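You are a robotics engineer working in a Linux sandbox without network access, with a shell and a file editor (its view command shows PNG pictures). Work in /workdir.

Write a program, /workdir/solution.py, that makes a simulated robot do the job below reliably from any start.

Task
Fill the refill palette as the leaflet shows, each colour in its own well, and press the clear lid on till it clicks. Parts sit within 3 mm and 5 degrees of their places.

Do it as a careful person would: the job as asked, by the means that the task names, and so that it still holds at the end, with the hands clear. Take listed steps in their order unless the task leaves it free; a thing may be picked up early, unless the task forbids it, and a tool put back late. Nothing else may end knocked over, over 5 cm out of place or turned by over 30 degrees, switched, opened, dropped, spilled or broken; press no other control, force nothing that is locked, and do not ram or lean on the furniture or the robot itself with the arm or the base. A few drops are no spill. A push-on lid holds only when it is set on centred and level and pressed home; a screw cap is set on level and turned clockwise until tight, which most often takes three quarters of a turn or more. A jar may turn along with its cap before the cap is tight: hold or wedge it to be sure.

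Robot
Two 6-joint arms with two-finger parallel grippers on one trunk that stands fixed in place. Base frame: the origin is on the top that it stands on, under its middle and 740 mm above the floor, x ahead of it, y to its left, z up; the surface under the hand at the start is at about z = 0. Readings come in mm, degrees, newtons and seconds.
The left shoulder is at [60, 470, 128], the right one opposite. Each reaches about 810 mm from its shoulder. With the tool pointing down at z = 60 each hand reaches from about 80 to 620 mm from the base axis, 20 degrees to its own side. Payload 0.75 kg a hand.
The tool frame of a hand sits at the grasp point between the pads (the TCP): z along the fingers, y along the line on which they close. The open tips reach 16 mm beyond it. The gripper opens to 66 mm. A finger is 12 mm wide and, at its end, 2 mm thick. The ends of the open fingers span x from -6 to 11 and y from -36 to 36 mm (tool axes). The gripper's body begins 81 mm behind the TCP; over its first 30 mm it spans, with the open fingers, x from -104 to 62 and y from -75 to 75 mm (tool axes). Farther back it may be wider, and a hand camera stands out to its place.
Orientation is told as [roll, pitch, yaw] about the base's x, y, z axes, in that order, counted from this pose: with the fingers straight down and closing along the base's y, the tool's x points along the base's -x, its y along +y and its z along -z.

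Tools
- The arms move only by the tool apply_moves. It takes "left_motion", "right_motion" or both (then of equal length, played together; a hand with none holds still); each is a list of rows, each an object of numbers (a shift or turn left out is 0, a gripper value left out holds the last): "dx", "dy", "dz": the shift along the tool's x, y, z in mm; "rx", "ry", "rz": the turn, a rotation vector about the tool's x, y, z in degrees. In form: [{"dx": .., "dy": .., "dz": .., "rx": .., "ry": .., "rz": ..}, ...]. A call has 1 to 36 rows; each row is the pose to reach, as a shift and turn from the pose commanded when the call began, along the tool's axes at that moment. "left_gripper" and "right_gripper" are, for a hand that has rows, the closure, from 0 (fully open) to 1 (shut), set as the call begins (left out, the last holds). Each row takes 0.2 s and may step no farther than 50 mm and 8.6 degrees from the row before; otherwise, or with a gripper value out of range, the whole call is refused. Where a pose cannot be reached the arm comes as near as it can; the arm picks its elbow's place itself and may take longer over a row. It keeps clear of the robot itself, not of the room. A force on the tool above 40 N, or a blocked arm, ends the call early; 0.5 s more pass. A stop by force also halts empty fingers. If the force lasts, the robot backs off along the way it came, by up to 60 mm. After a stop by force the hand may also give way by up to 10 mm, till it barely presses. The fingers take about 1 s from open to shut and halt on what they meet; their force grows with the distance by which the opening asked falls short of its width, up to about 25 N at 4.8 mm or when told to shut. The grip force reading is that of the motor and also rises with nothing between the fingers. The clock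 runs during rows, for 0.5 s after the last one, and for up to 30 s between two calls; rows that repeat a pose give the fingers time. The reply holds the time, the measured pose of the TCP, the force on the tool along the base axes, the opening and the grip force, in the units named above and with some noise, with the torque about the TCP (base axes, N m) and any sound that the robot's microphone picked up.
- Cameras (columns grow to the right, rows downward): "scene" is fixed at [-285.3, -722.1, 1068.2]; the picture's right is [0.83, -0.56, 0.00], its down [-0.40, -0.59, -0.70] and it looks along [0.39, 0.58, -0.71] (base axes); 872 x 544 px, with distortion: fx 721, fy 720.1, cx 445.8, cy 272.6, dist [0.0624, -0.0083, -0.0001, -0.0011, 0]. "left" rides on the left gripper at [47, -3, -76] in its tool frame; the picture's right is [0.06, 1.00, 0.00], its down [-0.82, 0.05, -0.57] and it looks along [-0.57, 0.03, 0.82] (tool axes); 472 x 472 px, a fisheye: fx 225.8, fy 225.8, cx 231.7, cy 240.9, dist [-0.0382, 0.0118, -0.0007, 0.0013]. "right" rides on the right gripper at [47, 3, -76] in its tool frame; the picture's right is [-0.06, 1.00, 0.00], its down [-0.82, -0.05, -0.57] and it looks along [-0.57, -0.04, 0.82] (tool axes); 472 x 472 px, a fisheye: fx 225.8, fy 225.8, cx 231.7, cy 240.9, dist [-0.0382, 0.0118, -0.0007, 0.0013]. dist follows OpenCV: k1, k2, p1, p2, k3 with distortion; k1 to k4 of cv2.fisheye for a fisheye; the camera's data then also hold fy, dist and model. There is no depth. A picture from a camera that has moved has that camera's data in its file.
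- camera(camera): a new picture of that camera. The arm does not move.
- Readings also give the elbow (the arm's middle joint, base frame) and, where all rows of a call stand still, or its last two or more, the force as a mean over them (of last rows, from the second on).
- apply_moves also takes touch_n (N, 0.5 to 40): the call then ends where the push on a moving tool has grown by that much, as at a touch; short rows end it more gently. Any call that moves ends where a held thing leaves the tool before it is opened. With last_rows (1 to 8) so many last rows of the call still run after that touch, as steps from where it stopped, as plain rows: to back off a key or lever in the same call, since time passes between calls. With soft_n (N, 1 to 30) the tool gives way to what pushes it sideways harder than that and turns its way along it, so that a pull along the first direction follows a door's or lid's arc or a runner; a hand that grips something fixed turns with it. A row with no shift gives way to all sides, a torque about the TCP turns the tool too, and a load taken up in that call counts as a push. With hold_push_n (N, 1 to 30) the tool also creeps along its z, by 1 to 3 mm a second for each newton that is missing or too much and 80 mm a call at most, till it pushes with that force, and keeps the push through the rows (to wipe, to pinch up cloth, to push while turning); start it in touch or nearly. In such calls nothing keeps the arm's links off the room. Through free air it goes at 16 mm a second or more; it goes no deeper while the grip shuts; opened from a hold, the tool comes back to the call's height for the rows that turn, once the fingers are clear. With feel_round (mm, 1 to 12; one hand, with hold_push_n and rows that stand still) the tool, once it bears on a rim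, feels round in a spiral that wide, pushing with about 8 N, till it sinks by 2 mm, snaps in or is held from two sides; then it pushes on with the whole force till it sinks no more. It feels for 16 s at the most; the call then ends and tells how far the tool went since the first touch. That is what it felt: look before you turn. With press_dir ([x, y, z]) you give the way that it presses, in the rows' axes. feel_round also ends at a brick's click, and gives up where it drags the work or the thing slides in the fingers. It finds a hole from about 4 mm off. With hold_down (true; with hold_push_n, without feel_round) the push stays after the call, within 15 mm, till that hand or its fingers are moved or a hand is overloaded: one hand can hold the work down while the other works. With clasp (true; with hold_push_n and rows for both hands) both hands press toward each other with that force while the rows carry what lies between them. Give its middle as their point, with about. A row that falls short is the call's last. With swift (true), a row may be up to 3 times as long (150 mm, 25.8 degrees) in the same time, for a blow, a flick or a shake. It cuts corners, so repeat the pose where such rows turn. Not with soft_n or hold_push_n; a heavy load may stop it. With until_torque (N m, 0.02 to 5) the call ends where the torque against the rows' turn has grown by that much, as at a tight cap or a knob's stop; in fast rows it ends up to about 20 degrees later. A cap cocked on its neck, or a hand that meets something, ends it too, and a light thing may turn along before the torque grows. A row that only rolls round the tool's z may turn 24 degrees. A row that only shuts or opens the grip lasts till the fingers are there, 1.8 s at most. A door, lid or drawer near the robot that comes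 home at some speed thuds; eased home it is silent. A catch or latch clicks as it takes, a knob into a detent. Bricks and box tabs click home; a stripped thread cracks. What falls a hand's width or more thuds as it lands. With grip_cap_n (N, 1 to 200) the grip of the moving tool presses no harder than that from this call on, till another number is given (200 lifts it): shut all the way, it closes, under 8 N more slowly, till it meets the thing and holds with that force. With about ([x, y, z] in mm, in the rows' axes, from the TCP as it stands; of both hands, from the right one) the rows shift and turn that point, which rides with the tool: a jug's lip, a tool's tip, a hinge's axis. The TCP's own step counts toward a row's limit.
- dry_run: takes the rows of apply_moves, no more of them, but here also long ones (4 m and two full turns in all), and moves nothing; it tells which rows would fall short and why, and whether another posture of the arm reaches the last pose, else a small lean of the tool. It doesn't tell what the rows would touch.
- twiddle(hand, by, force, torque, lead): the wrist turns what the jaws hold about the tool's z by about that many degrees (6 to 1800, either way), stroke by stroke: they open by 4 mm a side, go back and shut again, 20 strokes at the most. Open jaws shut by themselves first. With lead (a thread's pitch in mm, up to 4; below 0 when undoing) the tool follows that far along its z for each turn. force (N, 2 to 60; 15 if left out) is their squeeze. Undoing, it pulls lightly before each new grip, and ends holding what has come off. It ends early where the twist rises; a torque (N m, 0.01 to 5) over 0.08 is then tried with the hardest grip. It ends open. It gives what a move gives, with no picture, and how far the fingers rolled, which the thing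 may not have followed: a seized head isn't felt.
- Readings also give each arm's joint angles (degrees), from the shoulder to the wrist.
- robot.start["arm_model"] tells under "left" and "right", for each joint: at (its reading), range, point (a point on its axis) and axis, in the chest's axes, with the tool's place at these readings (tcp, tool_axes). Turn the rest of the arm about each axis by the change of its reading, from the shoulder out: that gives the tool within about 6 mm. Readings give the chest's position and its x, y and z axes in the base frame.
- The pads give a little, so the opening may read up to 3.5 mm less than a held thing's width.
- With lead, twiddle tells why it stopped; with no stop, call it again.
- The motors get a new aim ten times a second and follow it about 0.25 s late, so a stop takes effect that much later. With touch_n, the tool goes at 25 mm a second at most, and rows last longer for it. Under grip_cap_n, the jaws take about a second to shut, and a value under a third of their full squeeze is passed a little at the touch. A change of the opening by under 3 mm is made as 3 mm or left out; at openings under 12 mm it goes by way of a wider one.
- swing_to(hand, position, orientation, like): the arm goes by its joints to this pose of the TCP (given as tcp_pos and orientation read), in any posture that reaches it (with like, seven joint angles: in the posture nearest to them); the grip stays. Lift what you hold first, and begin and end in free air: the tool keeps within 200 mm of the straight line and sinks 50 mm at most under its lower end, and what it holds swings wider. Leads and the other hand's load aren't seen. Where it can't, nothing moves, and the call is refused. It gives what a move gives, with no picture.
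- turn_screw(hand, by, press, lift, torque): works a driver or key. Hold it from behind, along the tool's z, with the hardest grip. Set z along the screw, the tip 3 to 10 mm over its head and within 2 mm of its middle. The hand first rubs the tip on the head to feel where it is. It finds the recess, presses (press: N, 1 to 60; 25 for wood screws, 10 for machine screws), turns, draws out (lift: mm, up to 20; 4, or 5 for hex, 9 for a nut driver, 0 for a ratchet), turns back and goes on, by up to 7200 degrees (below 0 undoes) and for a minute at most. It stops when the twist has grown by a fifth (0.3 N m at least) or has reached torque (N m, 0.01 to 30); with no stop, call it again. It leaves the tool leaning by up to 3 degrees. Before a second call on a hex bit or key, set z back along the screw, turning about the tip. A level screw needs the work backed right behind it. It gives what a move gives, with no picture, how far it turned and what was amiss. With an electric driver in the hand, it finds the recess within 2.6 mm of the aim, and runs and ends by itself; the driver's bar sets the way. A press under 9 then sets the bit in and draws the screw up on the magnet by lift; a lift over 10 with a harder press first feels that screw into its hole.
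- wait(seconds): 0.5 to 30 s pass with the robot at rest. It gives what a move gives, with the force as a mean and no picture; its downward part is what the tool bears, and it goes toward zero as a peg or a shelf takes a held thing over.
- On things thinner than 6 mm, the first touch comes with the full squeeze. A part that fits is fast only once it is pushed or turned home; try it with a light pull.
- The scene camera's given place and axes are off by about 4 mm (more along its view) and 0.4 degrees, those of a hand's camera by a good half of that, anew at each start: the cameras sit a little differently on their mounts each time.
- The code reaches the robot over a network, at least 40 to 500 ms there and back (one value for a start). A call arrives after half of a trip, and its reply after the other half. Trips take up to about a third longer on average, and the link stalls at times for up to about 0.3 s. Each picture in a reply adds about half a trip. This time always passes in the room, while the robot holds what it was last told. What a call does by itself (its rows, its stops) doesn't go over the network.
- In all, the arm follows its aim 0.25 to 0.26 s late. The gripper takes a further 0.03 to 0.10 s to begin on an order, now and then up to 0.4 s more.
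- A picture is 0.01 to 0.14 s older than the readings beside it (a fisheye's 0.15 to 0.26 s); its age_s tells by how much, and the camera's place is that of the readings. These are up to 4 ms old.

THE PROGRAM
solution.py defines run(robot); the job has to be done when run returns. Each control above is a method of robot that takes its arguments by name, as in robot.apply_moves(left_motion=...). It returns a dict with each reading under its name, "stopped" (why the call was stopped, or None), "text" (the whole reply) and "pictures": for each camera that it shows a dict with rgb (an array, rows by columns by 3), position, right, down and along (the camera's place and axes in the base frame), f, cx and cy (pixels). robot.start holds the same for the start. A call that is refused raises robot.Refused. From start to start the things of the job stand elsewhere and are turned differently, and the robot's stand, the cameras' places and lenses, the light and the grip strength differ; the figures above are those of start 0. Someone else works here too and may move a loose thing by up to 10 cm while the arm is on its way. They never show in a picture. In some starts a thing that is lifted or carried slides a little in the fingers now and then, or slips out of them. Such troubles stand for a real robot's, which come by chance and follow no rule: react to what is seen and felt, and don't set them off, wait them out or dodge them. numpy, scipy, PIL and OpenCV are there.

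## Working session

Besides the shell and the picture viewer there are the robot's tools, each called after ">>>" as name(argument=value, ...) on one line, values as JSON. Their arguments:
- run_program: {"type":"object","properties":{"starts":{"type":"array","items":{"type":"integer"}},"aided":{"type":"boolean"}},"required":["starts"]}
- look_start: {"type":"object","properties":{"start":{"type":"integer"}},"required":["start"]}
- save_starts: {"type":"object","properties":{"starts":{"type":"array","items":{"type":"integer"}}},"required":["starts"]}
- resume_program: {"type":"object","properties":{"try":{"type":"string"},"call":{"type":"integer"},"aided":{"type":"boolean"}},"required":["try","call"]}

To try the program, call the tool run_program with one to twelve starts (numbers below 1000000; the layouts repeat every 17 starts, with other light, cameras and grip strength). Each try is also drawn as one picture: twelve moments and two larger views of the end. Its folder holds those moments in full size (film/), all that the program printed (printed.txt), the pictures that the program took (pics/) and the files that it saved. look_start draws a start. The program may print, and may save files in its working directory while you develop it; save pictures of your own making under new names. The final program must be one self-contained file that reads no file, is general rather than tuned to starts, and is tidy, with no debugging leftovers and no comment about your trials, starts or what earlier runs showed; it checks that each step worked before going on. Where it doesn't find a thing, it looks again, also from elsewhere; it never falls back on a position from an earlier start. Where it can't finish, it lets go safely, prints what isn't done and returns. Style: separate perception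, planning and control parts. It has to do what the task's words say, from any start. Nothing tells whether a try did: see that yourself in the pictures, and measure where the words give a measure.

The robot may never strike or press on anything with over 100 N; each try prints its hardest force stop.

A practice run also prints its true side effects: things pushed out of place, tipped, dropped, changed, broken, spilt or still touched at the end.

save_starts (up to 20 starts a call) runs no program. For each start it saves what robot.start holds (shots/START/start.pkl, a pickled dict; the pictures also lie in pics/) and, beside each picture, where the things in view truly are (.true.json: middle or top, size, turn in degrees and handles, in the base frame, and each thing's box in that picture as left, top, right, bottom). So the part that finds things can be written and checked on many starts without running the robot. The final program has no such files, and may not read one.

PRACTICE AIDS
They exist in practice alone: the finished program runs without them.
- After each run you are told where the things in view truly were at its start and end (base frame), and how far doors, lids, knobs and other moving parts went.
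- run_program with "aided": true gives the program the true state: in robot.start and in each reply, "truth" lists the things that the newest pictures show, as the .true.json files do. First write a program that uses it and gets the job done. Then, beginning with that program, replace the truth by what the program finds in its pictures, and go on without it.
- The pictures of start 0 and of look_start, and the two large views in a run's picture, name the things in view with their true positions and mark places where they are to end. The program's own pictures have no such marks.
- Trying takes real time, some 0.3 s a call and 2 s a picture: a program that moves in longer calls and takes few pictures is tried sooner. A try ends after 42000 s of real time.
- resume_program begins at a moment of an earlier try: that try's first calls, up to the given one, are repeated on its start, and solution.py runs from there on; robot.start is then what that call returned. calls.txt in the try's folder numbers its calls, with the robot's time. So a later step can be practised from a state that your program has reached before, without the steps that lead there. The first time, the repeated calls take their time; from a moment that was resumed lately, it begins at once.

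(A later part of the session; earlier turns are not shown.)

```bash
cd /workdir && cat src/p5* src/p6*
```

```text
# ======================================================================================
# Planning: what lies where, and how the hand gets at it
# ======================================================================================

APPROACH_GAP = 5.0         # between each open finger and the part
RELEASE_GAP = 3.0
CAMERA_OFFSET = 47.0       # from the fingers to the hand's camera, along the tool's x
LOOK_HEIGHT = 45.0         # of the fingertips over their place on the part
LOOKOUT_HEIGHT = 128.0
CARRY_HEIGHT = 38.0        # of a carried part's underside
PASSING_HEIGHT = 55.0      # of empty fingertips on a long way
LEAST_ROOM = 7.0
HAND_BODY = (((-21.0, 0.0, -81.0), (83.0, 28.0)), ((0.0, 0.0, -81.0), (28.0, 75.0)))    # middles and half sizes
LEAFLET_GAP = 12.0
TRUNK_GAP = 30.0           # between the hand's outline and the trunk's axis
HAND_CORE = (22.0, 60.0)   # half sizes of the part of the hand that must stay ...
BASE_GAP = 118.0           # ... this far from the axis of the arm's own base
BASE_RADIUS = 185.0        # within which the tool passes over that base, at the lookouts' height
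TURNING_RADIUS = 175.0     # from the trunk's axis, beyond which the hand can turn any way


@dataclass(eq=False)
class Part:
    kind: Kind
    well: Well = None
    pose: np.ndarray = None     # where it was last seen
    seat: np.ndarray = None     # in the palette's frame, once it sits in its well
    origins: tuple = ()         # where it has been taken from
    blocked: tuple = ()         # yaws of the tool at which the fingers didn't get down beside it


@dataclass
class Load:
    """A part in the fingers."""
    part: Part
    held: np.ndarray            # in the tool's frame

    @property
    def base(self):
        """The middle of its underside, in the tool's frame."""
        return self.held[:3, 3]


class Scene:
    """Where the things were last seen."""

    def __init__(self):
        self.refills = [Part(kind) for kind in REFILLS]
        self.lid = Part(CLEAR_LID, LID_WELL)
        self.palette = self.leaflet = None

    def contents(self, but=None):
        """The palette's empty wells, and the kinds and poses of what sits in the others."""
        seated = [part for part in self.refills if part.seat is not None]
        taken = [part.well for part in seated] + [but]
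        return [well for well in WELLS if well not in taken], [(part.kind, part.seat) for part in seated]

    def on_palette(self, placed):
        return self.palette is not None and footprint_distance(self.palette, PALETTE_HALF, placed[:3, 3]) < 0

    def on_lid(self, placed, margin=0.0):
        return self.lid.pose is not None and footprint_distance(self.lid.pose, LID.half, placed[:3, 3]) < margin

    def at_knob(self, placed):
        return self.lid.pose is not None and footprint_distance(self.lid.pose, LID.face, placed[:3, 3]) < 12.0

    def behind_leaflet(self, placed):
        if self.leaflet is None:
            return False
        across, _, ahead = apply(invert(self.leaflet), placed[:3, 3])
        return ahead < 0 and abs(across) < LEAFLET_HALF[0] + 40.0

    def beside_palette(self, placed):
        return not (self.on_palette(placed) or self.behind_leaflet(placed))

    def in_the_open(self, placed):
        return self.beside_palette(placed) and not self.on_lid(placed)

    def resting_places(self, part):
        """Where the part may lie, the likeliest first."""
        if part is self.lid:
            laid = Place(LID_REST, self.beside_palette, FAINT)
            fallen = Place(16.0, lambda placed: not self.behind_leaflet(placed), PLAIN, level=False)
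            return (fallen, laid) if part.origins else (laid,)
        return (Place(TRAY_FLOOR, self.in_the_open, PLAIN), Place(PALETTE_HEIGHT - 3.0, self.on_palette, VERY_PLAIN),
                Place(LID_REST + LID_DEPTH, lambda placed: self.on_lid(placed) and not self.at_knob(placed), PLAIN))

    def taken(self, placed, but):
        return any(footprint_distance(other.pose, other.kind.shape.half, placed[:3, 3]) < 0
                   for other in self.refills if other is not but and other.pose is not None)

    def obstacles(self, but):
        """What stands on the table: (pose, half sizes, whether it is round, height of its top)."""
        found = [] if self.palette is None else [(self.palette, PALETTE_HALF, False, PALETTE_HEIGHT)]
        for part in self.refills + [self.lid]:
            placed, shape = part.pose if part.seat is None else self.palette @ part.seat, part.kind.shape
            if part is not but and placed is not None:
                found.append((placed, shape.half, not shape.period, placed[2, 3] + shape.height))
        return found

    def leaflet_gap(self, tool):
        """How far the hand's body stays in front of the leaflet."""
        if self.leaflet is None:
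            return np.inf
        return min(apply(invert(self.leaflet) @ tool, box_corners(*box))[:, 2].min() for box in HAND_BODY)

    def in_free_air(self, tool):
        """The pose, drawn back from the trunk and the leaflet till the hand can turn any way."""
        outward = tool[:3, 3] * (1, 1, 0)
        tool = pose(unit(outward) * max(0.0, TURNING_RADIUS - np.linalg.norm(outward))) @ tool
        gap = min(self.leaflet_gap(tool @ flat_pose(0.0, 0.0, 0.0, yaw)) for yaw in range(0, 360, 15))
        if gap > LEAFLET_GAP:
            return tool
        away = self.leaflet[:3, 2] * (1, 1, 0)
        return pose(away / (away @ away) * (LEAFLET_GAP - gap)) @ tool


def footprint_distance(placed, half, points, is_round=False):
    """How far the nearest of the points lies outside a thing's footprint; below 0 if inside."""
    local = apply(invert(levelled(placed, 0.0)), np.atleast_2d(points))[:, :2]
    if is_round:
        return np.linalg.norm(local, axis=1).min() - half[0]
    outside = np.abs(local) - half
    return np.min(np.linalg.norm(np.maximum(outside, 0.0), axis=1) + np.minimum(outside.max(axis=1), 0.0))


def finger_gap(tool, opening, obstacles):
    feet = apply(tool, [[x, side * (opening / 2 + y), FINGERTIP[2]]
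                        for x in (-6.0, 2.5, 11.0) for y in (0.0, 5.0) for side in (-1, 1)])
    return min((footprint_distance(placed, half, feet, is_round)
                for placed, half, is_round, top in obstacles if top > feet[:, 2].mean() + 1.0), default=np.inf)


def trunk_gap(tool):
    return min(footprint_distance(tool @ pose(middle), half, (0.0, 0.0, 0.0)) for middle, half in HAND_BODY)


def base_gap(arm, tool):
    return min(footprint_distance(tool @ pose((0.0, 0.0, z)), HAND_CORE, arm.chain.points[SHOULDER]) for z in (-60.0, -190.0))


def well_pose(well):
    """Of a part that sits in the well, in the palette's frame."""
    return pose((well.x, well.y, PALETTE_HEIGHT - well.shape.seat_depth))


def turns_alike(shape):
    return [flat_pose(0.0, 0.0, 0.0, yaw) for yaw in np.arange(0.0, 360.0, shape.period or 20.0)]


def holds(shape):
    """Poses of the part in the tool's frame, the best first: the hand leans only where it has to."""
    if shape is LID:
        ways = [(yaw, pitch) for yaw in (90, 0) for pitch in (0, 15, -15, 30, -30)]
    else:
        ways = [(0, pitch) for pitch in (0, 15, -15)]
    between_pads = pose(FINGERTIP - (0.0, 0.0, shape.grip_depth / 2))
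    to_underside = pose((0.0, 0.0, shape.grip_depth / 2 - shape.height))
    return [between_pads @ pose(rotation=turn((0, pitch, 0)) @ TOOL_DOWN @ turn((0, 0, yaw))) @ to_underside
            for yaw, pitch in ways]


def look_pose(grasp):
    """From here the camera looks straight down on what the fingers will grasp, or nearly so beside the trunk."""
    tool = raised(down_pose(*grasp[:3, 3], yaw_of(grasp)) @ pose((-CAMERA_OFFSET, 0.0, 0.0)), LOOK_HEIGHT)
    outward = unit(tool[:3, 3] * (1, 1, 0))
    return pose(outward * np.clip(TRUNK_GAP + 20.0 - trunk_gap(tool), 0.0, 25.0)) @ tool


def merit(arm, scene, part, tools, finger_room):
    """How well the arm can take up these poses, the first with its fingers beside the part; None if it can't."""
    from_body = min(min(trunk_gap(tool) - TRUNK_GAP, base_gap(arm, tool) - BASE_GAP) for tool in tools) - arm.caution
    if from_body < 0 or min(scene.leaflet_gap(tool) for tool in tools) < LEAFLET_GAP:
        return None
    room = min(arm.chain.room(tool) for tool in tools) - arm.caution
    if room < LEAST_ROOM:
        return None
    gap = finger_gap(tools[0], part.kind.shape.grip_width + 2 * finger_room, scene.obstacles(part))
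    turning = abs(wrap(yaw_of(tools[0]) - yaw_of(arm.tool)))
    return min(room, 25.0) / 10 + min(from_body, 35.0) / 10 + min(gap, 5.0) - turning / 120


def best_of(options):
    """The best of some (merit, option), leaving out those with no merit; None if none is left."""
    return max((each for each in options if each[0] is not None), key=lambda each: each[0], default=(None, None))[1]


def plan_grasp(arm, scene, part, placed, held):
    """The part's pose, turned to the look-alike that is best for taking it in this hold; None if out of reach."""
    options = []
    for turned in turns_alike(part.kind.shape):
        tool = placed @ turned @ invert(held)
        score = merit(arm, scene, part, [tool, raised(tool, CARRY_HEIGHT), look_pose(tool)], APPROACH_GAP)
        if score is not None:
            score -= 8.0 * sum(abs(wrap(yaw_of(tool) - yaw, 180.0)) < 35.0 for yaw in part.blocked)
        options.append((score, placed @ turned))
    return best_of(options)


def plan_placing(arm, scene, part, held):
    """The part's pose in the palette's frame, turned so that the hand has room and its camera overlooks the palette."""
    options = []
    for turned in turns_alike(part.kind.shape):
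        seat = well_pose(part.well) @ turned
        tool = scene.palette @ seat @ invert(held)
        score = merit(arm, scene, part, [tool, raised(tool, CARRY_HEIGHT)], RELEASE_GAP)
        if score is not None:
            score += 2.5 * tool[:3, 0] @ scene.palette[:3, :3] @ unit(seat[:3, 3] * (-1, -1, 0))
        options.append((score, seat))
    return best_of(options)


def plan_taking(arms, scene, part):
    """An arm, a hold and the part's pose for it: if possible such that the part can be put in place with them."""
    second_best = None
    for held in holds(part.kind.shape):
        for arm in arms:
            placed = plan_grasp(arm, scene, part, part.pose, held)
            if placed is not None and plan_placing(arm, scene, part, held) is not None:
                return arm, held, placed
            if placed is not None and second_best is None:
                second_best = arm, held, placed
    return second_best


def plan_putting_back(arm, scene, load):
    """The first place that the load was taken from which is free and in reach."""
    part = load.part
    spots = (plan_grasp(arm, scene, part, origin, load.held) for origin in part.origins if not scene.taken(origin, part))
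    return next((spot for spot in spots if spot is not None), part.origins[-1])


def plan_handover(giver, taker, scene, load, table):
    """A pose for the load on the bare table, in reach of both arms; None if there is none."""
    (points, bare), shape = table, load.part.kind.shape
    step = points[0, 1, 0] - points[0, 0, 0]
    options = []
    for yaw in np.arange(0.0, 360.0, 30.0):
        footprint = np.uint8(stencil(shape.half, yaw, step, 0.0, not shape.period) > 0.5)
        around = cv2.erode(bare, footprint, borderValue=0.0)[::5, ::5]
        for (x, y, _), margin in zip(points[::5, ::5][around > 14.0], around[around > 14.0]):
            options.append((min(margin, 30.0) + min(np.hypot(x, y), TURNING_RADIUS) / 4 - abs(y) / 10, x, y, yaw))
    for _, x, y, yaw in sorted(options, reverse=True)[:150]:
        spot = flat_pose(x, y, 0.0, yaw)
        tool = spot @ invert(load.held)
        if (merit(giver, scene, load.part, [tool, raised(tool, CARRY_HEIGHT)], RELEASE_GAP) is not None
                and plan_grasp(taker, scene, load.part, spot, holds(shape)[0]) is not None):
            return spot
    return None


def within_reach(arm, tool):
    """The pose, drawn towards the arm's shoulder as far as it takes."""
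    inward = unit((arm.chain.points[SHOULDER] - tool[:3, 3]) * (1, 1, 0))
    for _ in range(20):
        if arm.chain.room(tool) >= LEAST_ROOM:
            break
        tool = pose(10.0 * inward) @ tool
    return tool


def view_from_above(arm, scene, part):
    """A pose that shows the part from straight above, with the hand turned no more than it has to be."""
    position = (part.pose @ invert(holds(part.kind.shape)[0]))[:3, 3]
    tools = [look_pose(down_pose(*position, yaw_of(arm.tool) + change)) for change in sorted(range(-150, 181, 30), key=abs)]
    return next((tool for tool in tools if merit(arm, scene, part, [tool], 0.0) is not None), within_reach(arm, tools[0]))


def parked(arm):
    return down_pose(*(arm.chain.points[SHOULDER, :2] + (270.0, 0.0)), 225.0, 0.0)


def lookout_over(arm, scene, point, yaw):
    return within_reach(arm, scene.in_free_air(down_pose(*point[:2], LOOKOUT_HEIGHT, yaw)))


def lookouts(arm, scene):
    """Poses from which the arm's camera overlooks its half of the work area."""
    side = np.sign(arm.chain.points[SHOULDER, 1])
    return [lookout_over(arm, scene, (x, side * y), side * yaw)
            for x, y, yaw in ((200, 170, 0), (320, 220, 0), (320, 20, 0), (180, 0, 0), (210, 330, 0), (260, 200, -90))]


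def palette_views(arm, scene):
    """Poses that show the palette from several sides and distances."""
    bearing = arm.chain.bearing(scene.palette[:3, 3])
    views = []
    for yaw, height, back in ((0, 110, 0), (80, 75, 30), (-80, 90, 50), (-20, 70, 80)):
        position = scene.palette[:3, 3] - turn((0.0, 0.0, bearing)) @ (back, 0.0, 0.0)
        tool = down_pose(*position[:2], height, bearing + yaw) @ pose((-35.0, 0.0, 0.0))
        views.append(within_reach(arm, scene.in_free_air(tool)))
    return views


def reading_views(arm, scene):
    """Poses that show the leaflet, close up if it is known where it stands."""
    side = np.sign(arm.chain.points[SHOULDER, 1])
    target = np.array([340.0, 0.0, 60.0]) if scene.leaflet is None else apply(scene.leaflet, DIAGRAM_CENTRE)
    rotations = [turn((0.0, 0.0, -side * yaw)) @ turn((0.0, -pitch, 0.0)) @ TOOL_DOWN for yaw, pitch in ((10, 35), (25, 25))]
    views = [pose(target - rotation[:, 2] * distance, rotation) for rotation, distance in zip(rotations, (110.0, 135.0))]
    return [tool for tool in views if arm.chain.room(tool) >= LEAST_ROOM and scene.leaflet_gap(tool) > LEAFLET_GAP]


def route(arm, scene, goal, load):
    """Poses that lead the tool, with its load if it has one, over everything to the goal."""
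    start, lowest = arm.tool, FINGERTIP if load is None else load.base
    radius = max(45.0, 0.0 if load is None else np.hypot(*load.part.kind.shape.half) + 10.0)

    def above(tool, height):
        return raised(tool, max(0.0, height - apply(tool, lowest)[2]))

    long_way = not is_near(start, goal, 70.0, 25.0)
    stops = [above(tool, PASSING_HEIGHT if long_way and load is None else CARRY_HEIGHT) for tool in (start, goal)]
    if long_way:
        stops[1:1] = [scene.in_free_air(tool) for tool in stops]
    line = np.vstack([np.linspace(first[:3, 3], last[:3, 3], 20) for first, last in zip(stops, stops[1:])])
    tops = [top for placed, half, _, top in scene.obstacles(None if load is None else load.part)
            if footprint_distance(placed, half, line) < radius]
    stops = [above(tool, max(tops, default=0.0) + 12.0) for tool in stops]
    if long_way and np.linalg.norm((line - arm.chain.points[SHOULDER])[:, :2], axis=1).min() < BASE_RADIUS:
        stops = [raised(tool, max(0.0, LOOKOUT_HEIGHT - tool[2, 3])) for tool in stops]
    kept = [goal]
    for tool in reversed(stops):
        if min(np.linalg.norm(pose_change(tool, other)) for other in (kept[0], start)) > 4.0:
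            kept.insert(0, tool)
    return kept
# ======================================================================================
# Control
# ======================================================================================

ROW_KEYS = ("dx", "dy", "dz", "rx", "ry", "rz")
MOST_ROWS = 36
STIFFNESS = np.array([80.0, 500.0, 425.0, 19.0, 70.0, 19.5])  # N m a radian


class Setback(Exception):
    """A step didn't work, and may be tried again."""


class Arm:
    """One arm. Goals are true poses of the tool; the soft joints are led so that they come to rest there."""

    def __init__(self, robot, hand):
        self.robot, self.hand = robot, hand
        self.chain = Chain(robot.start, hand)
        self.calibration = Calibration(self.chain)
        self.trim = {1: np.zeros(6), -1: np.zeros(6)}
        self.tables, self.clicked = [], False
        self.caution = 0.0       # added to the planner's margins after the arm has fallen short
        self._read(robot.start)
        self.mount = invert(self.read_pose) @ told_place(robot.start["pictures"][hand])
        self.aim = self.joints + self._rest_lead(self.joints)

    @property
    def tool(self):
        return self.calibration.tool(self.joints)

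    def height_of(self, point):
        return apply(self.tool, point)[2]

    def _read(self, reply):
        def reading(name):
            return np.array(reply[f"{self.hand}_{name}"])

        rotation = Rotation.from_euler("xyz", reading("orientation"), degrees=True).as_matrix() @ TOOL_DOWN
        self.read_pose = pose(reading("tcp_pos"), rotation)
        self.joints = self.chain.inverse(self.read_pose, reading("joint angles")[DRIVEN_JOINTS])
        self.opening = float(reading("opening"))
        self.clicked |= any(sound in str(reply.get("heard")) for sound in ("snap", "click"))

    def _reaches(self, joints):
        """How far out from the shoulder the elbow and the wrist are."""
        points = self.chain.pivots(joints)[1]
        outward = unit((points[WRIST] - points[SHOULDER]) * (1, 1, 0))
        return (points[[ELBOW, WRIST]] - points[SHOULDER]) @ outward

    def _sag(self, joints):
        elbow, wrist = self._reaches(joints)
        return np.array([0.0, -0.0011 * (elbow + 1.7 * wrist), -0.0017 * (wrist - elbow), 0.0, 0.0, 0.0])

    def _friction(self, joints):
        """How far each joint's aim must lead to move it. The shoulder's friction grows with its load."""
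        return np.array([0.2, 0.35 + 0.0012 * self._reaches(joints)[1], 0.38, 0.2, 0.24, 0.2])

    def _rest_lead(self, joints):
        """The lead of the aim at which no joint creeps."""
        return self._sag(joints) + (self.trim[1] + self.trim[-1]) / 2

    def _push_lead(self, joints, directions):
        """The lead that moves the joints with a direction and leaves the others at rest."""
        up, down = self.trim[1] + self._friction(joints), self.trim[-1] - self._friction(joints)
        return self._sag(joints) + np.where(directions > 0, up, np.where(directions < 0, down, (up + down) / 2))

    def _follow(self, aims, opening=None):
        """Play a list of aims for the joints, one in each row; long steps are divided."""
        options = {} if opening is None else {f"{self.hand}_gripper": 1 - opening / FULL_OPENING}
        steps = []
        for before, aim in zip([self.aim] + aims, aims):
            change = pose_change(self.chain.forward(aim), self.chain.forward(before))
            count = int(max(np.linalg.norm(change[:3]) / 45.0, np.linalg.norm(change[3:]) / 8.0)) + 1
            steps += list(np.linspace(before, aim, count + 1)[1:])
        for first in range(0, len(steps), MOST_ROWS):
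            origin = invert(self.chain.forward(self.aim))
            part = steps[first:first + MOST_ROWS]
            rows = [dict(zip(ROW_KEYS, to_vector(origin @ self.chain.forward(aim)).tolist())) for aim in part]
            reply = self.robot.apply_moves(**{f"{self.hand}_motion": rows}, **options)
            self._read(reply)
            self.aim = part[-1]
            if "out of reach" in reply["text"]:
                self.aim, self.caution = self.joints, self.caution + 5.0
                raise Setback(f"the {self.hand} arm can't get there")
            if reply["stopped"]:
                self.aim = self.joints
                raise Setback(f"the {self.hand} arm stopped: {reply['stopped']}")

    def take_up(self):
        """Rise a little by an absolute command, so that the aim is known again."""
        joints = self.calibration.joints(raised(self.tool, 6.0), self.joints)
        aim = joints + self._rest_lead(joints)
        command = self.chain.forward(aim)
        orientation = Rotation.from_matrix(command[:3, :3] @ TOOL_DOWN).as_euler("xyz", degrees=True)
        self._read(self.robot.swing_to(hand=self.hand, position=command[:3, 3].tolist(),
                                       orientation=orientation.tolist(), like=np.insert(joints, 2, 0.0).tolist()))
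        self.aim = aim

    def _straight(self, first, goal, step):
        """Joint angles along a straight line, with a soft start and end."""
        last = self.calibration.joints(goal)
        start = self.calibration.tool(first)
        spin = (last - first) @ self.chain.yaw_rates
        spin += wrap(yaw_of(goal) - yaw_of(start) - spin)
        lean = turn_vector(turn((0.0, 0.0, -spin)) @ goal[:3, :3] @ start[:3, :3].T)
        shift = goal[:3, 3] - start[:3, 3]
        count = int(np.ceil(np.pi / 2 * max(np.linalg.norm(shift) / step, np.hypot(spin, np.linalg.norm(lean)) / 7.5, 1)))
        path = [first]
        for share in (1 - np.cos(np.pi * np.arange(1, count + 1) / count)) / 2:
            rotation = turn((0.0, 0.0, spin * share)) @ turn(lean * share) @ start[:3, :3]
            path.append(self.calibration.joints(pose(start[:3, 3] + shift * share, rotation), path[-1]))
        return path[1:]

    def travel(self, *goals, step=35.0, opening=None):
        path = [self.joints]
        for goal in goals:
            path += self._straight(path[-1], goal, step)
        aims = [joints + self._push_lead(joints, np.sign(joints - before)) for before, joints in zip(path, path[1:])]
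        self._follow(aims + [aims[-1], path[-1] + self._rest_lead(path[-1])], opening)
        if not is_near(self.tool, goals[-1], 20.0, 8.0):
            raise Setback(f"the {self.hand} arm fell short")

    def _nudge(self, target, directions, learn=True):
        """Move only the joints with a direction to the target, and learn how much lead that takes."""
        ends = np.where(directions != 0, target, self.joints)
        self._follow([ends + self._push_lead(ends, directions)] * 2 + [ends + self._rest_lead(ends)])
        if learn:
            band = self._friction(ends)
            short = 0.4 * np.clip(target - self.joints, -band, band)
            for direction, trim in self.trim.items():
                trim[:] = np.clip(trim + short * (directions == direction), -band / 2, band / 2)

    def settle(self, goal, point, play, twist, above):
        """Come to rest so that, when the shoulder alone lowers the tool, this point of it meets its goal.

        play (mm) and twist (degrees) are the errors allowed; above is the height at which to wait.
        """
        target = self.calibration.joints(goal, self.joints)
        slope = self.chain.jacobian(target + self.calibration.offsets, apply(goal, point))
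        target[SHOULDER] += above / slope[2, SHOULDER]
        on_arrival = slope - np.outer(slope[:, SHOULDER], slope[2]) / slope[2, SHOULDER]
        allowed = np.array([play, play, above / 2, 1.2, 1.2, twist])
        effect = np.vstack([on_arrival[:2], slope[2], on_arrival[3:]]) / allowed[:, None]
        for tries in range(16):
            miss = target - self.joints
            error = effect @ miss
            if max(np.hypot(*error[:2]), np.abs(error[2:]).max()) < 1 + tries / 16:
                return
            blame = np.linalg.norm(effect, axis=0) * np.abs(miss)
            self._nudge(target, np.sign(miss) * (blame >= min(0.45, blame.max())), learn=tries > 0)
        raise Setback(f"the {self.hand} arm doesn't come to rest where it should")

    def rock(self, point, rise):
        """Raise or lower a point of the tool by the shoulder alone, so that the other joints stay as they are."""
        rate = self.chain.jacobian(self.joints, apply(self.read_pose, point))[2, SHOULDER]
        change = np.eye(6)[SHOULDER] * rise / rate
        self._nudge(self.joints + change, np.sign(change), False)

    def sink(self, point, height, within):
        """Lower a point of the tool till it is at the height or held up. Gives its lowest."""
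        extra, lowest = 0.0, self.height_of(point)
        while lowest > height + within and extra < 2.0:
            self.rock(point, -min(self.height_of(point) - height, 9.0) - extra)
            extra = extra + 1.1 if self.height_of(point) > lowest - 0.4 else 0.0
            lowest = min(lowest, self.height_of(point))
        return lowest

    def press(self, forces):
        """Push straight down with each force in turn, till one after a click."""
        start = self.joints
        lead = np.degrees(-np.degrees(self.chain.jacobian(start)[2]) / 1000 / STIFFNESS)
        try:
            for force in forces:
                last = self.clicked
                self._follow([start + self._push_lead(start, np.sign(lead) * (force * np.abs(lead) > 0.05))
                              + force * lead] * 3)
                if last:
                    break
        except Setback:
            self.take_up()
        self._follow([self.joints + self._rest_lead(self.joints)] * 2)

    def grip(self, opening):
        self._follow([self.aim] * (3 if opening else 6), opening)

    def find_camera(self):
        mount = find_mount(self._picture(), self.mount, self.opening)
        self.mount = self.mount if mount is None else mount
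        return mount is not None

    def _picture(self):
        return self.robot.camera(camera=self.hand)["pictures"][self.hand]

    def look(self):
        return View(self._picture(), self.tool @ self.mount, self.tables, self.mount, self.opening)
```

```bash
cd /workdir && cat src/p7*; python3 dev/sm.py 025_start0 330 600 | cut -c1-200 | tail -120
```

```text
# ======================================================================================
# The job
# ======================================================================================

WORK_AREA = ((20.0, 440.0), (-400.0, 480.0))
LEAFLET_AREA = ((330.0, 560.0), (-150.0, 260.0))
SHARED_AREA = ((80.0, 400.0), (-130.0, 130.0))
ATTEMPTS = 7
HOVER_HEIGHT = 16.0        # of the fingertips over their place on the part
SIGHT_HEIGHT = 27.0        # of a carried part over its seat
NUDGES = ((0.0, 0.0), (0.0, 0.0), (0.7, 0.7), (-0.7, -0.7), (0.7, -0.7), (-0.7, 0.7))
PRESS_FORCES = (6.0, 12.0, 17.0, 22.0, 27.0, 32.0, 37.0)


class Unfinished(Exception):
    """Something can't be done, however often it is tried."""


class Worker:
    """Both arms, one at work while the other is parked, and the search for the things."""

    def __init__(self, robot):
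        self.robot = robot
        self.scene = Scene()
        self.arm, self.idle_arm = Arm(robot, "right"), Arm(robot, "left")
        self.load = None

    def move(self, goal, opening=None):
        step = 42.0 if self.load is None else 30.0
        self.arm.travel(*route(self.arm, self.scene, goal, self.load), step=step, opening=opening)

    def park(self):
        if not is_near(self.arm.tool, parked(self.arm), 30.0, 10.0):
            self.move(parked(self.arm))

    def use(self, arm):
        if arm is not self.arm:
            self.park()
            self.arm, self.idle_arm = arm, self.arm

    def overview(self):
        self.park()
        picture = self.robot.camera(camera="scene")["pictures"]["scene"]
        return View(picture, told_place(picture), [])

    def views_from(self, poses_for):
        """Pictures from these poses of the arm at work and then, unless it holds something, of the other."""
        for arm in (self.arm, self.idle_arm) if self.load is None else (self.arm,):
            for tool in poses_for(arm, self.scene):
                self.use(arm)
                self.move(tool)
                yield arm.look()

    def survey(self):
        """Note roughly where everything lies."""
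        scene, view = self.scene, self.overview()
        palette = search_palette(view, WORK_AREA, scene.contents(), ON_TABLE)
        scene.palette = None if palette is None else levelled(palette.pose, 0.0)
        self.study_leaflet(view)
        lid = search_part(view, CLEAR_LID, WORK_AREA, Place(LID_REST, scene.beside_palette))
        scene.lid.pose = None if lid is None else levelled(at_height(view, LID, lid.pose, LID_REST), LID_REST)
        for part in scene.refills:
            matches = part_matches(view, part.kind, WORK_AREA, TRAY_FLOOR / 2, 6)
            part.pose = next((guess for score, guess in matches
                              if score > 0.3 and scene.in_the_open(guess) and not scene.taken(guess, part)), None)

    def study_leaflet(self, view):
        """Give each refill its well, if the view shows which that is."""
        leaflet = search_leaflet(view, LEAFLET_AREA)
        if leaflet is not None:
            self.scene.leaflet = leaflet.pose
            wells = dict(zip(read_leaflet(view, leaflet.pose) or (), WELLS))
            for part in self.scene.refills:
                part.well = wells.get(part.kind)

    def wanted(self):
        """The refills that the leaflet shows, in the order of their wells."""
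        return [part for well in WELLS for part in self.scene.refills if part.well is well]

    def read_leaflet(self):
        for _ in range(2):
            views = self.views_from(reading_views)
            while not self.wanted() and (view := next(views, None)) is not None:
                self.study_leaflet(view)
        if not self.wanted():
            raise Unfinished("the leaflet can't be read")

    def find_palette(self):
        for view in self.views_from(lookouts):
            fit = search_palette(view, about(view.eye, 260.0), self.scene.contents(), ANYHOW)
            if fit is not None:
                self.scene.palette = levelled(fit.pose, 0.0)
                return
        raise Unfinished("the palette can't be found")

    def calibrate(self, arm):
        """Learn where this arm's camera and fingers truly are, by looking at the palette."""
        scene, camera_found = self.scene, False
        for _ in range(3):
            if scene.palette is None:
                self.find_palette()
            self.use(arm)
            anchor = scene.palette
            for tool in palette_views(arm, scene):
                self.move(tool, FULL_OPENING)
                camera_found = camera_found or arm.find_camera()
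                fit = search_palette(arm.look(), about(scene.palette[:3, 3], 230.0), scene.contents(), ANYHOW)
                if fit is not None:
                    scene.palette = arm.calibration.add(arm.joints, fit, anchor)
            if len(arm.calibration.sightings) >= 3:
                return
            scene.palette = None
        raise Unfinished(f"the {arm.hand} hand's camera doesn't show the palette well")

    def sight_palette(self, view, but=None):
        fit = follow_palette(view, self.scene.palette, self.scene.contents(but))
        if fit is not None:
            self.scene.palette = fit.pose
        return fit is not None

    def spot(self, view, part, area):
        """The part's pose in the area; None if it doesn't show."""
        for place in self.scene.resting_places(part):
            fit = search_part(view, part.kind, area, place)
            if fit is not None:
                return likely_pose(view, part.kind.shape, fit.pose, place.floor)
        return None

    def spot_neighbours(self, view, part):
        area, place = about(part.pose[:3, 3], 85.0), Place(TRAY_FLOOR, self.scene.in_the_open, VERY_PLAIN)
        for other in self.scene.refills:
            fit = search_part(view, other.kind, area, place) if other is not part and other.seat is None else None
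            if fit is not None:
                other.pose = likely_pose(view, other.kind.shape, fit.pose, place.floor)

    def hints(self, part):
        """Places where the part may lie: where it was last seen, then where a search from elsewhere finds it."""
        if part.pose is not None:
            yield part.pose
            self.move(lookout_over(self.arm, self.scene, self.arm.tool[:3, 3], yaw_of(self.arm.tool)))
            view = self.arm.look()
            yield self.spot(view, part, about(view.eye, 220.0))
        for view in self.views_from(lookouts):
            yield self.spot(view, part, about(view.eye, 220.0))
        for score, guess in part_matches(self.overview(), part.kind, WORK_AREA, TRAY_FLOOR, 3):
            yield guess if score > 0.2 else None

    def locate(self, part):
        """Bring a hand's camera straight over the part. Gives the place from which it was seen."""
        for hint in self.hints(part):
            for _ in range(3):
                part.pose = hint
                plan = None if hint is None else plan_taking((self.arm, self.idle_arm), self.scene, part)
                if plan is None:
                    break
                arm, held, placed = plan
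                self.use(arm)
                self.move(look_pose(placed @ invert(held)), part.kind.shape.grip_width + 2 * APPROACH_GAP)
                view = arm.look()
                hint = self.spot(view, part, about(placed[:3, 3], 140.0))
                if hint is not None and is_near(hint, placed, 22.0, 360.0):
                    part.pose = hint
                    self.spot_neighbours(view, part)
                    return view.eye
        part.pose = None
        raise Unfinished(f"the {part.kind.name} can't be found within reach")


class Job(Worker):
    """Taking the parts and putting them in place."""

    def holding(self, even_askew=False):
        width = self.load.part.kind.shape.grip_width
        return width - 4.0 < self.arm.opening < (np.hypot(width, 12.0) - 1.0 if even_askew else width + 1.5)

    def pick_up(self, part):
        first_eye, arm, shape = self.locate(part), self.arm, part.kind.shape
        plan = plan_taking((arm,), self.scene, part)
        if plan is None:
            raise Setback("it lies out of this arm's reach")
        _, held, placed = plan
        self.move(raised(placed @ invert(held), HOVER_HEIGHT))
        view = arm.look()
        fit = track_part(view, part.kind, placed, LYING, (9, 6, 4, 2, 2))
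        if fit is None:
            raise Setback("it no longer lies where it was seen")
        part.pose = resting_pose(view, shape, fit.pose, first_eye, placed, self.scene.in_the_open(placed))
        grasp = part.pose @ invert(held)
        arm.travel(raised(grasp, 4.0))
        arm.settle(grasp, FINGERTIP, 1.2, 2.0, 4.0)
        depth = apply(grasp, FINGERTIP)[2]
        lowest = arm.sink(FINGERTIP, depth, 0.8)
        if lowest > depth + 2.5:
            part.blocked += (yaw_of(grasp),)
            raise Setback("the fingers don't get down beside it")
        if lowest < depth - 1.5:
            arm.rock(FINGERTIP, depth - lowest)
        self.load = Load(part, pose(apply(invert(arm.tool), part.pose[:3, 3]) * (1, 0, 1), held[:3, :3]))
        part.origins += (part.pose,)
        arm.grip(0.0)
        if not self.holding() or not self.sight_load(arm.look(), arm.height_of(self.load.base)):
            raise Setback("the fingers didn't close on it")
        arm.travel(raised(arm.tool, CARRY_HEIGHT))

    def sight_load(self, view, height=None):
        """Measure how the part sits in the fingers, which centre it; of the longest parts, the twist too."""
        load, tool, shape = self.load, self.arm.tool, self.load.part.kind.shape
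        expected = tool @ load.held
        fit = track_held(view, load.part.kind, expected)
        if fit is None:
            return False
        seen = nearest_alike(fit.pose, expected, shape)
        seen = at_height(view, shape, seen, height_after_slide(view, shape, seen, expected) if height is None else height)
        twist = yaw_of(invert(expected) @ seen) if shape in (LID, BRUSH) else 0.0
        load.held = pose(apply(invert(tool), seen[:3, 3]) * (1, 0, 1), load.held[:3, :3] @ turn((0.0, 0.0, twist)))
        return True

    def sight_both(self, height=None):
        """Measure the carried part, at this height if that is known, and the palette below it in one picture."""
        if not self.holding():
            raise Setback("it slipped out of the fingers")
        view, shape = self.arm.look(), self.load.part.kind.shape
        self.sight_load(view, height)
        if shape is not LID:
            view = view.without(apply(self.arm.tool @ self.load.held, outline(shape)))
        if not self.sight_palette(view):
            self.find_palette()

    def line_up(self, nudge):
        """Come to rest with the part just over its well. Gives its pose when seated; None if out of reach."""
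        arm, load, shape = self.arm, self.load, self.load.part.kind.shape
        twist = min(5.0, 22.0 / shape.half[0]) if shape.period else 5.0
        seat = last_goal = None
        for _ in range(9):
            target = None if seat is None else self.scene.palette @ pose((*nudge, 0.0)) @ seat
            if target is None or not is_near(arm.tool @ load.held, target, 6.0, 6.0):
                seat, last_goal = plan_placing(arm, self.scene, load.part, load.held), None
                if seat is None:
                    return None
                self.move(raised(self.scene.palette @ seat @ invert(load.held), SIGHT_HEIGHT))
            else:
                goal = target @ invert(load.held)
                if arm.tool[2, 3] > goal[2, 3] + shape.seat_depth + 9.0:
                    arm.travel(raised(goal, shape.seat_depth + 6.0))
                arm.settle(raised(goal, shape.seat_depth - 0.3), load.base, 0.5, twist, 6.0)
                if shape is LID or (last_goal is not None and is_near(goal, last_goal, 1.5, 3 * twist)):
                    return target
                last_goal = goal
            self.sight_both()
        raise Setback("it can't be lined up with its place")

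    def lower_refill(self, target):
        """Whether the refill went into its well. If it stands on the rim, that tells how deep it hangs."""
        arm, base = self.arm, self.load.base
        rim = target[2, 3] + self.load.part.kind.shape.seat_depth
        lowest = arm.sink(base, rim - 3.5, 1.3)
        if lowest < rim - 1.7:
            arm.sink(base, target[2, 3] - 0.5, 1.0)
            return True
        self.sight_both(rim + arm.height_of(base) - lowest)
        return False

    def press_lid(self, target):
        """Whether the lid went over the palette's rim and is fast."""
        arm, seat = self.arm, target[2, 3]
        arm.clicked = False
        if arm.sink(self.load.base, seat + 1.0, 1.5) < seat + LID.seat_depth - 1.0 or arm.clicked:
            arm.press(PRESS_FORCES)
            if arm.clicked or self.lid_holds():
                self.scene.lid.seat = well_pose(LID_WELL)
        return self.scene.lid.seat is not None

    def lid_holds(self):
        """Lift the lid a little. If the palette comes with it, it is fast, and is set down again."""
        arm, scene, pressed = self.arm, self.scene, self.arm.tool
        arm.travel(raised(pressed, 14.0))
        view, carried = arm.look(), arm.tool @ invert(pressed) @ scene.palette
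        fit = best_palette(track_palette(view, guess, scene.contents(), LYING) for guess in (scene.palette, carried))
        if fit is None or fit.pose[2, 3] < carried[2, 3] / 2:
            return False
        arm.sink(self.load.base, apply(pressed, self.load.base)[2], 0.8)
        return True

    def release(self):
        load, arm = self.load, self.arm
        load.part.pose = arm.tool @ load.held
        load.part.pose = levelled(load.part.pose, load.part.pose[2, 3])
        arm.grip(load.part.kind.shape.grip_width + 2 * RELEASE_GAP)
        self.load = None
        arm.travel(raised(arm.tool, HOVER_HEIGHT + 4.0))

    def set_down(self, spot):
        tool = spot @ invert(self.load.held)
        self.move(raised(tool, 9.0))
        self.arm.sink(self.load.base, spot[2, 3] - 1.0, 0.8)
        self.release()

    def hand_over(self):
        """Set the load down where the other arm can take it."""
        arm = self.arm
        for x in (190.0, 320.0):
            self.move(lookout_over(arm, self.scene, (x, 0.0), 0.0))
            spot = plan_handover(arm, self.idle_arm, self.scene, self.load, bare_table(arm.look(), SHARED_AREA))
            if spot is not None:
                self.set_down(spot)
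                return
        raise Setback("its place is out of reach and there is no room to hand it over")

    def check_seated(self, part):
        """Look at a refill that was just let go from two sides, to see that it lies flat in its well."""
        arm, shape, sights = self.arm, part.kind.shape, []
        for tool in (None, view_from_above(arm, self.scene, part)):
            if tool is not None:
                self.move(tool, FULL_OPENING)
            view = arm.look()
            fit = track_part(view, part.kind, part.pose, LYING) if self.sight_palette(view, part.well) else None
            if fit is None:
                raise Setback("it doesn't show in its well")
            sights.append((apply(invert(self.scene.palette), view.eye), invert(self.scene.palette) @ fit.pose))
        seen = crossing(sights, shape)
        seat = nearest_alike(well_pose(part.well), seen, shape)
        if not is_near(levelled(seen, 0.0), seat, 2.8, 4.5) or seen[2, 3] > seat[2, 3] + shape.seat_depth / 2 + 0.5:
            raise Setback("it doesn't lie flat in its well")
        part.seat = levelled(seen, seat[2, 3])

    def put_in_place(self, part):
        """One attempt. Gives whether the part is in place, as it isn't when it had to be handed over."""
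        self.pick_up(part)
        for nudge in NUDGES:
            target = self.line_up(nudge)
            if target is None:
                self.hand_over()
                return False
            if self.press_lid(target) if part is self.scene.lid else self.lower_refill(target):
                self.release()
                if part is not self.scene.lid:
                    self.check_seated(part)
                return True
        raise Setback("it doesn't go in")

    def recover(self):
        """Get the hand clear, with whatever it still holds put back."""
        self.arm.take_up()
        if self.load is not None and self.load.part.seat is None and self.holding(even_askew=True):
            self.set_down(plan_putting_back(self.arm, self.scene, self.load))
        elif self.load is not None:
            self.release()

    def retry(self, what, step):
        """Repeat a step till it gives anything but False."""
        reason = None
        self.arm.caution = self.idle_arm.caution = 0.0
        for _ in range(ATTEMPTS):
            try:
                if reason is not None:
                    self.recover()
                    reason = None
                if step() is not False:
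                    return
            except (Setback, self.robot.Refused) as setback:
                reason = setback
                print(f"Setback with {what}: {reason}.")
        raise Unfinished(f"{what} took too many attempts")

    def check_all(self):
        """Forget the seats of refills that no longer show in them, though the lid doesn't cover them."""
        missing = [part for part in self.wanted()
                   if part.seat is not None and not self.scene.on_lid(self.scene.palette @ part.seat, 25.0)]
        for tool in palette_views(self.arm, self.scene):
            self.move(tool)
            view = self.arm.look()
            if self.sight_palette(view):
                missing = [part for part in missing if not shows_at(view, part.kind, self.scene.palette @ part.seat)]
            if not missing:
                break
        for part in missing:
            part.pose, part.seat = self.scene.palette @ part.seat, None

    def clear_away(self):
        self.recover()
        self.park()

    def prepare(self):
        self.idle_arm.take_up()
        self.arm.take_up()
        self.use(self.idle_arm)
        self.survey()
        for arm in (self.idle_arm, self.arm):
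            if len(arm.calibration.sightings) < 3:
                self.calibrate(arm)
        self.read_leaflet()
        if self.scene.lid.pose is None:
            self.locate(self.scene.lid)

    def fill(self):
        """Put in all the refills that can be put in. Gives what stood in the way of the others."""
        troubles = {}
        for _ in range(3):
            for part in self.wanted():
                if part.seat is None and part not in troubles:
                    try:
                        self.retry(f"the {part.kind.name}", lambda: self.put_in_place(part))
                    except Unfinished as trouble:
                        troubles[part] = str(trouble)
                        self.retry("letting go", self.recover)
            self.retry("the check of the wells", self.check_all)
            if all(part.seat is not None or part in troubles for part in self.wanted()):
                break
        return [troubles.get(part, f"the {part.kind.name} doesn't stay in its well")
                for part in self.wanted() if part.seat is None]

    def finish(self):
        """One attempt at the lid, once the wells are seen to be filled."""
        if self.scene.lid.seat is not None:
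            return True
        troubles = self.fill()
        if troubles:
            raise Unfinished("; ".join(troubles) + "; so the lid is left off")
        return self.put_in_place(self.scene.lid)

    def do(self):
        self.retry("the first look round", self.prepare)
        self.retry("the lid", self.finish)


def run(robot):
    job = Job(robot)
    try:
        job.do()
        print("The palette is filled and its lid is on.")
    except Unfinished as trouble:
        print(f"Not done: {trouble}.")
    try:
        job.retry("clearing the hands away", job.clear_away)
    except Unfinished as trouble:
        print(f"Not done: {trouble}.")
 343   596 settle calls 0
 345   599 sink left -0.7 at [303.92 -57.33  44.91] calls 2
 347     0 recover {}
 352   608 sink left 2.5 at [302.95 -55.08  24.58] calls 3
 363     0 put_in_place {'part': 'brush'}
 369     0 recover {}
 370   651 put_in_place {'part': 'brush'}
 374     0 crossing (247.1 26.0 11.5 y180.0 t0.1)
 375   658 settle calls 0
 376   659 sink left -1.5 at [246.84  26.29  15.51] calls 1
 380   664 pick_up brush left held (3.1 0.0 23.8 y1.2 t0.0) op 11.0 calls 10
 390   677 settle calls 7
 408   699 recover {}
 414   717 sink left 5.8 at [  93.12 -108.29    5.  ] calls 3
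 416   720 put_in_place {'part': 'brush'}
 420     0 crossing (91.4 -109.1 2.9 y42.6 t0.1)
 424   729 settle calls 3
 425   730 sink left -3.7 at [  92.8  -107.61    2.58] calls 1
 429   736 pick_up brush left held (3.1 -0.0 23.9 y1.7 t0.0) op 11.0 calls 13
 444   764 settle calls 11
 462   786 recover {}
 467   802 sink left 7.5 at [  91.67 -108.64    6.98] calls 2
 469   805 put_in_place {'part': 'brush'}
 473     0 crossing (91.0 -109.1 1.8 y42.8 t0.2)
 475   812 settle calls 1
 476   813 sink left -2.9 at [  91.21 -108.58    3.06] calls 1
 480   818 pick_up brush left held (2.1 0.0 22.6 y-1.0 t0.0) op 11.0 calls 11
 500   852 recover {}
 505   869 sink left 0.4 at [  93.05 -105.84   -0.34] calls 2
 507   872 put_in_place {'part': 'brush'}
 511     0 crossing (92.3 -106.1 1.9 y38.8 t0.0)
 512   878 settle calls 0
 513   879 sink left -4.4 at [  91.69 -105.05    1.56] calls 1
 517   884 pick_up brush left held (2.3 0.0 22.9 y-1.1 t0.0) op 11.0 calls 10
 531   911 settle calls 10
 535   915 settle calls 3
 535   915 line_up (270.7 21.3 9.5 y174.8 t0.1) held (2.3 0.0 22.8 y-0.4 t0.0) calls 18
 538   919 sink left 10.3 at [270.92  20.49  20.35] calls 3
 547   938 settle calls 2
 554   946 settle calls 6
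 554   946 line_up (271.0 21.8 9.9 y-5.1 t0.1) held (-6.6 0.0 40.0 y-3.9 t0.0) calls 15
 555   947 sink left -5.1 at [269.91  23.25   5.26] calls 1
 555   947 sink left -4.1 at [269.91  23.25   5.26] calls 0
 560     0 recover {}
 561   954 put_in_place {'part': 'brush'}
 565     0 crossing (257.4 22.9 12.9 y-4.8 t0.1)
 569   964 settle calls 3
 570   966 sink left -1.8 at [256.69  24.38  16.64] calls 1
 574   971 pick_up brush left held (3.3 0.0 25.4 y0.4 t0.0) op 11.6 calls 13
 585   991 settle calls 7
 586     0 settle calls 0
 586     0 line_up (270.7 20.9 9.2 y174.9 t0.2) held (3.4 0.0 25.3 y-0.9 t0.0) calls 12
 588   994 sink left 1.2 at [272.2   20.88  10.94] calls 2
 591   998 sink left 1.3 at [272.63  20.95  10.5 ] calls 3
 596     0 crossing (-30.0 -43.5 10.5 y179.8 t0.2)
 596     0 check_seated off [0.96 0.45 0.  ] yaw -0.2
 598     0 put_in_place {'part': 'clear lid'}
```

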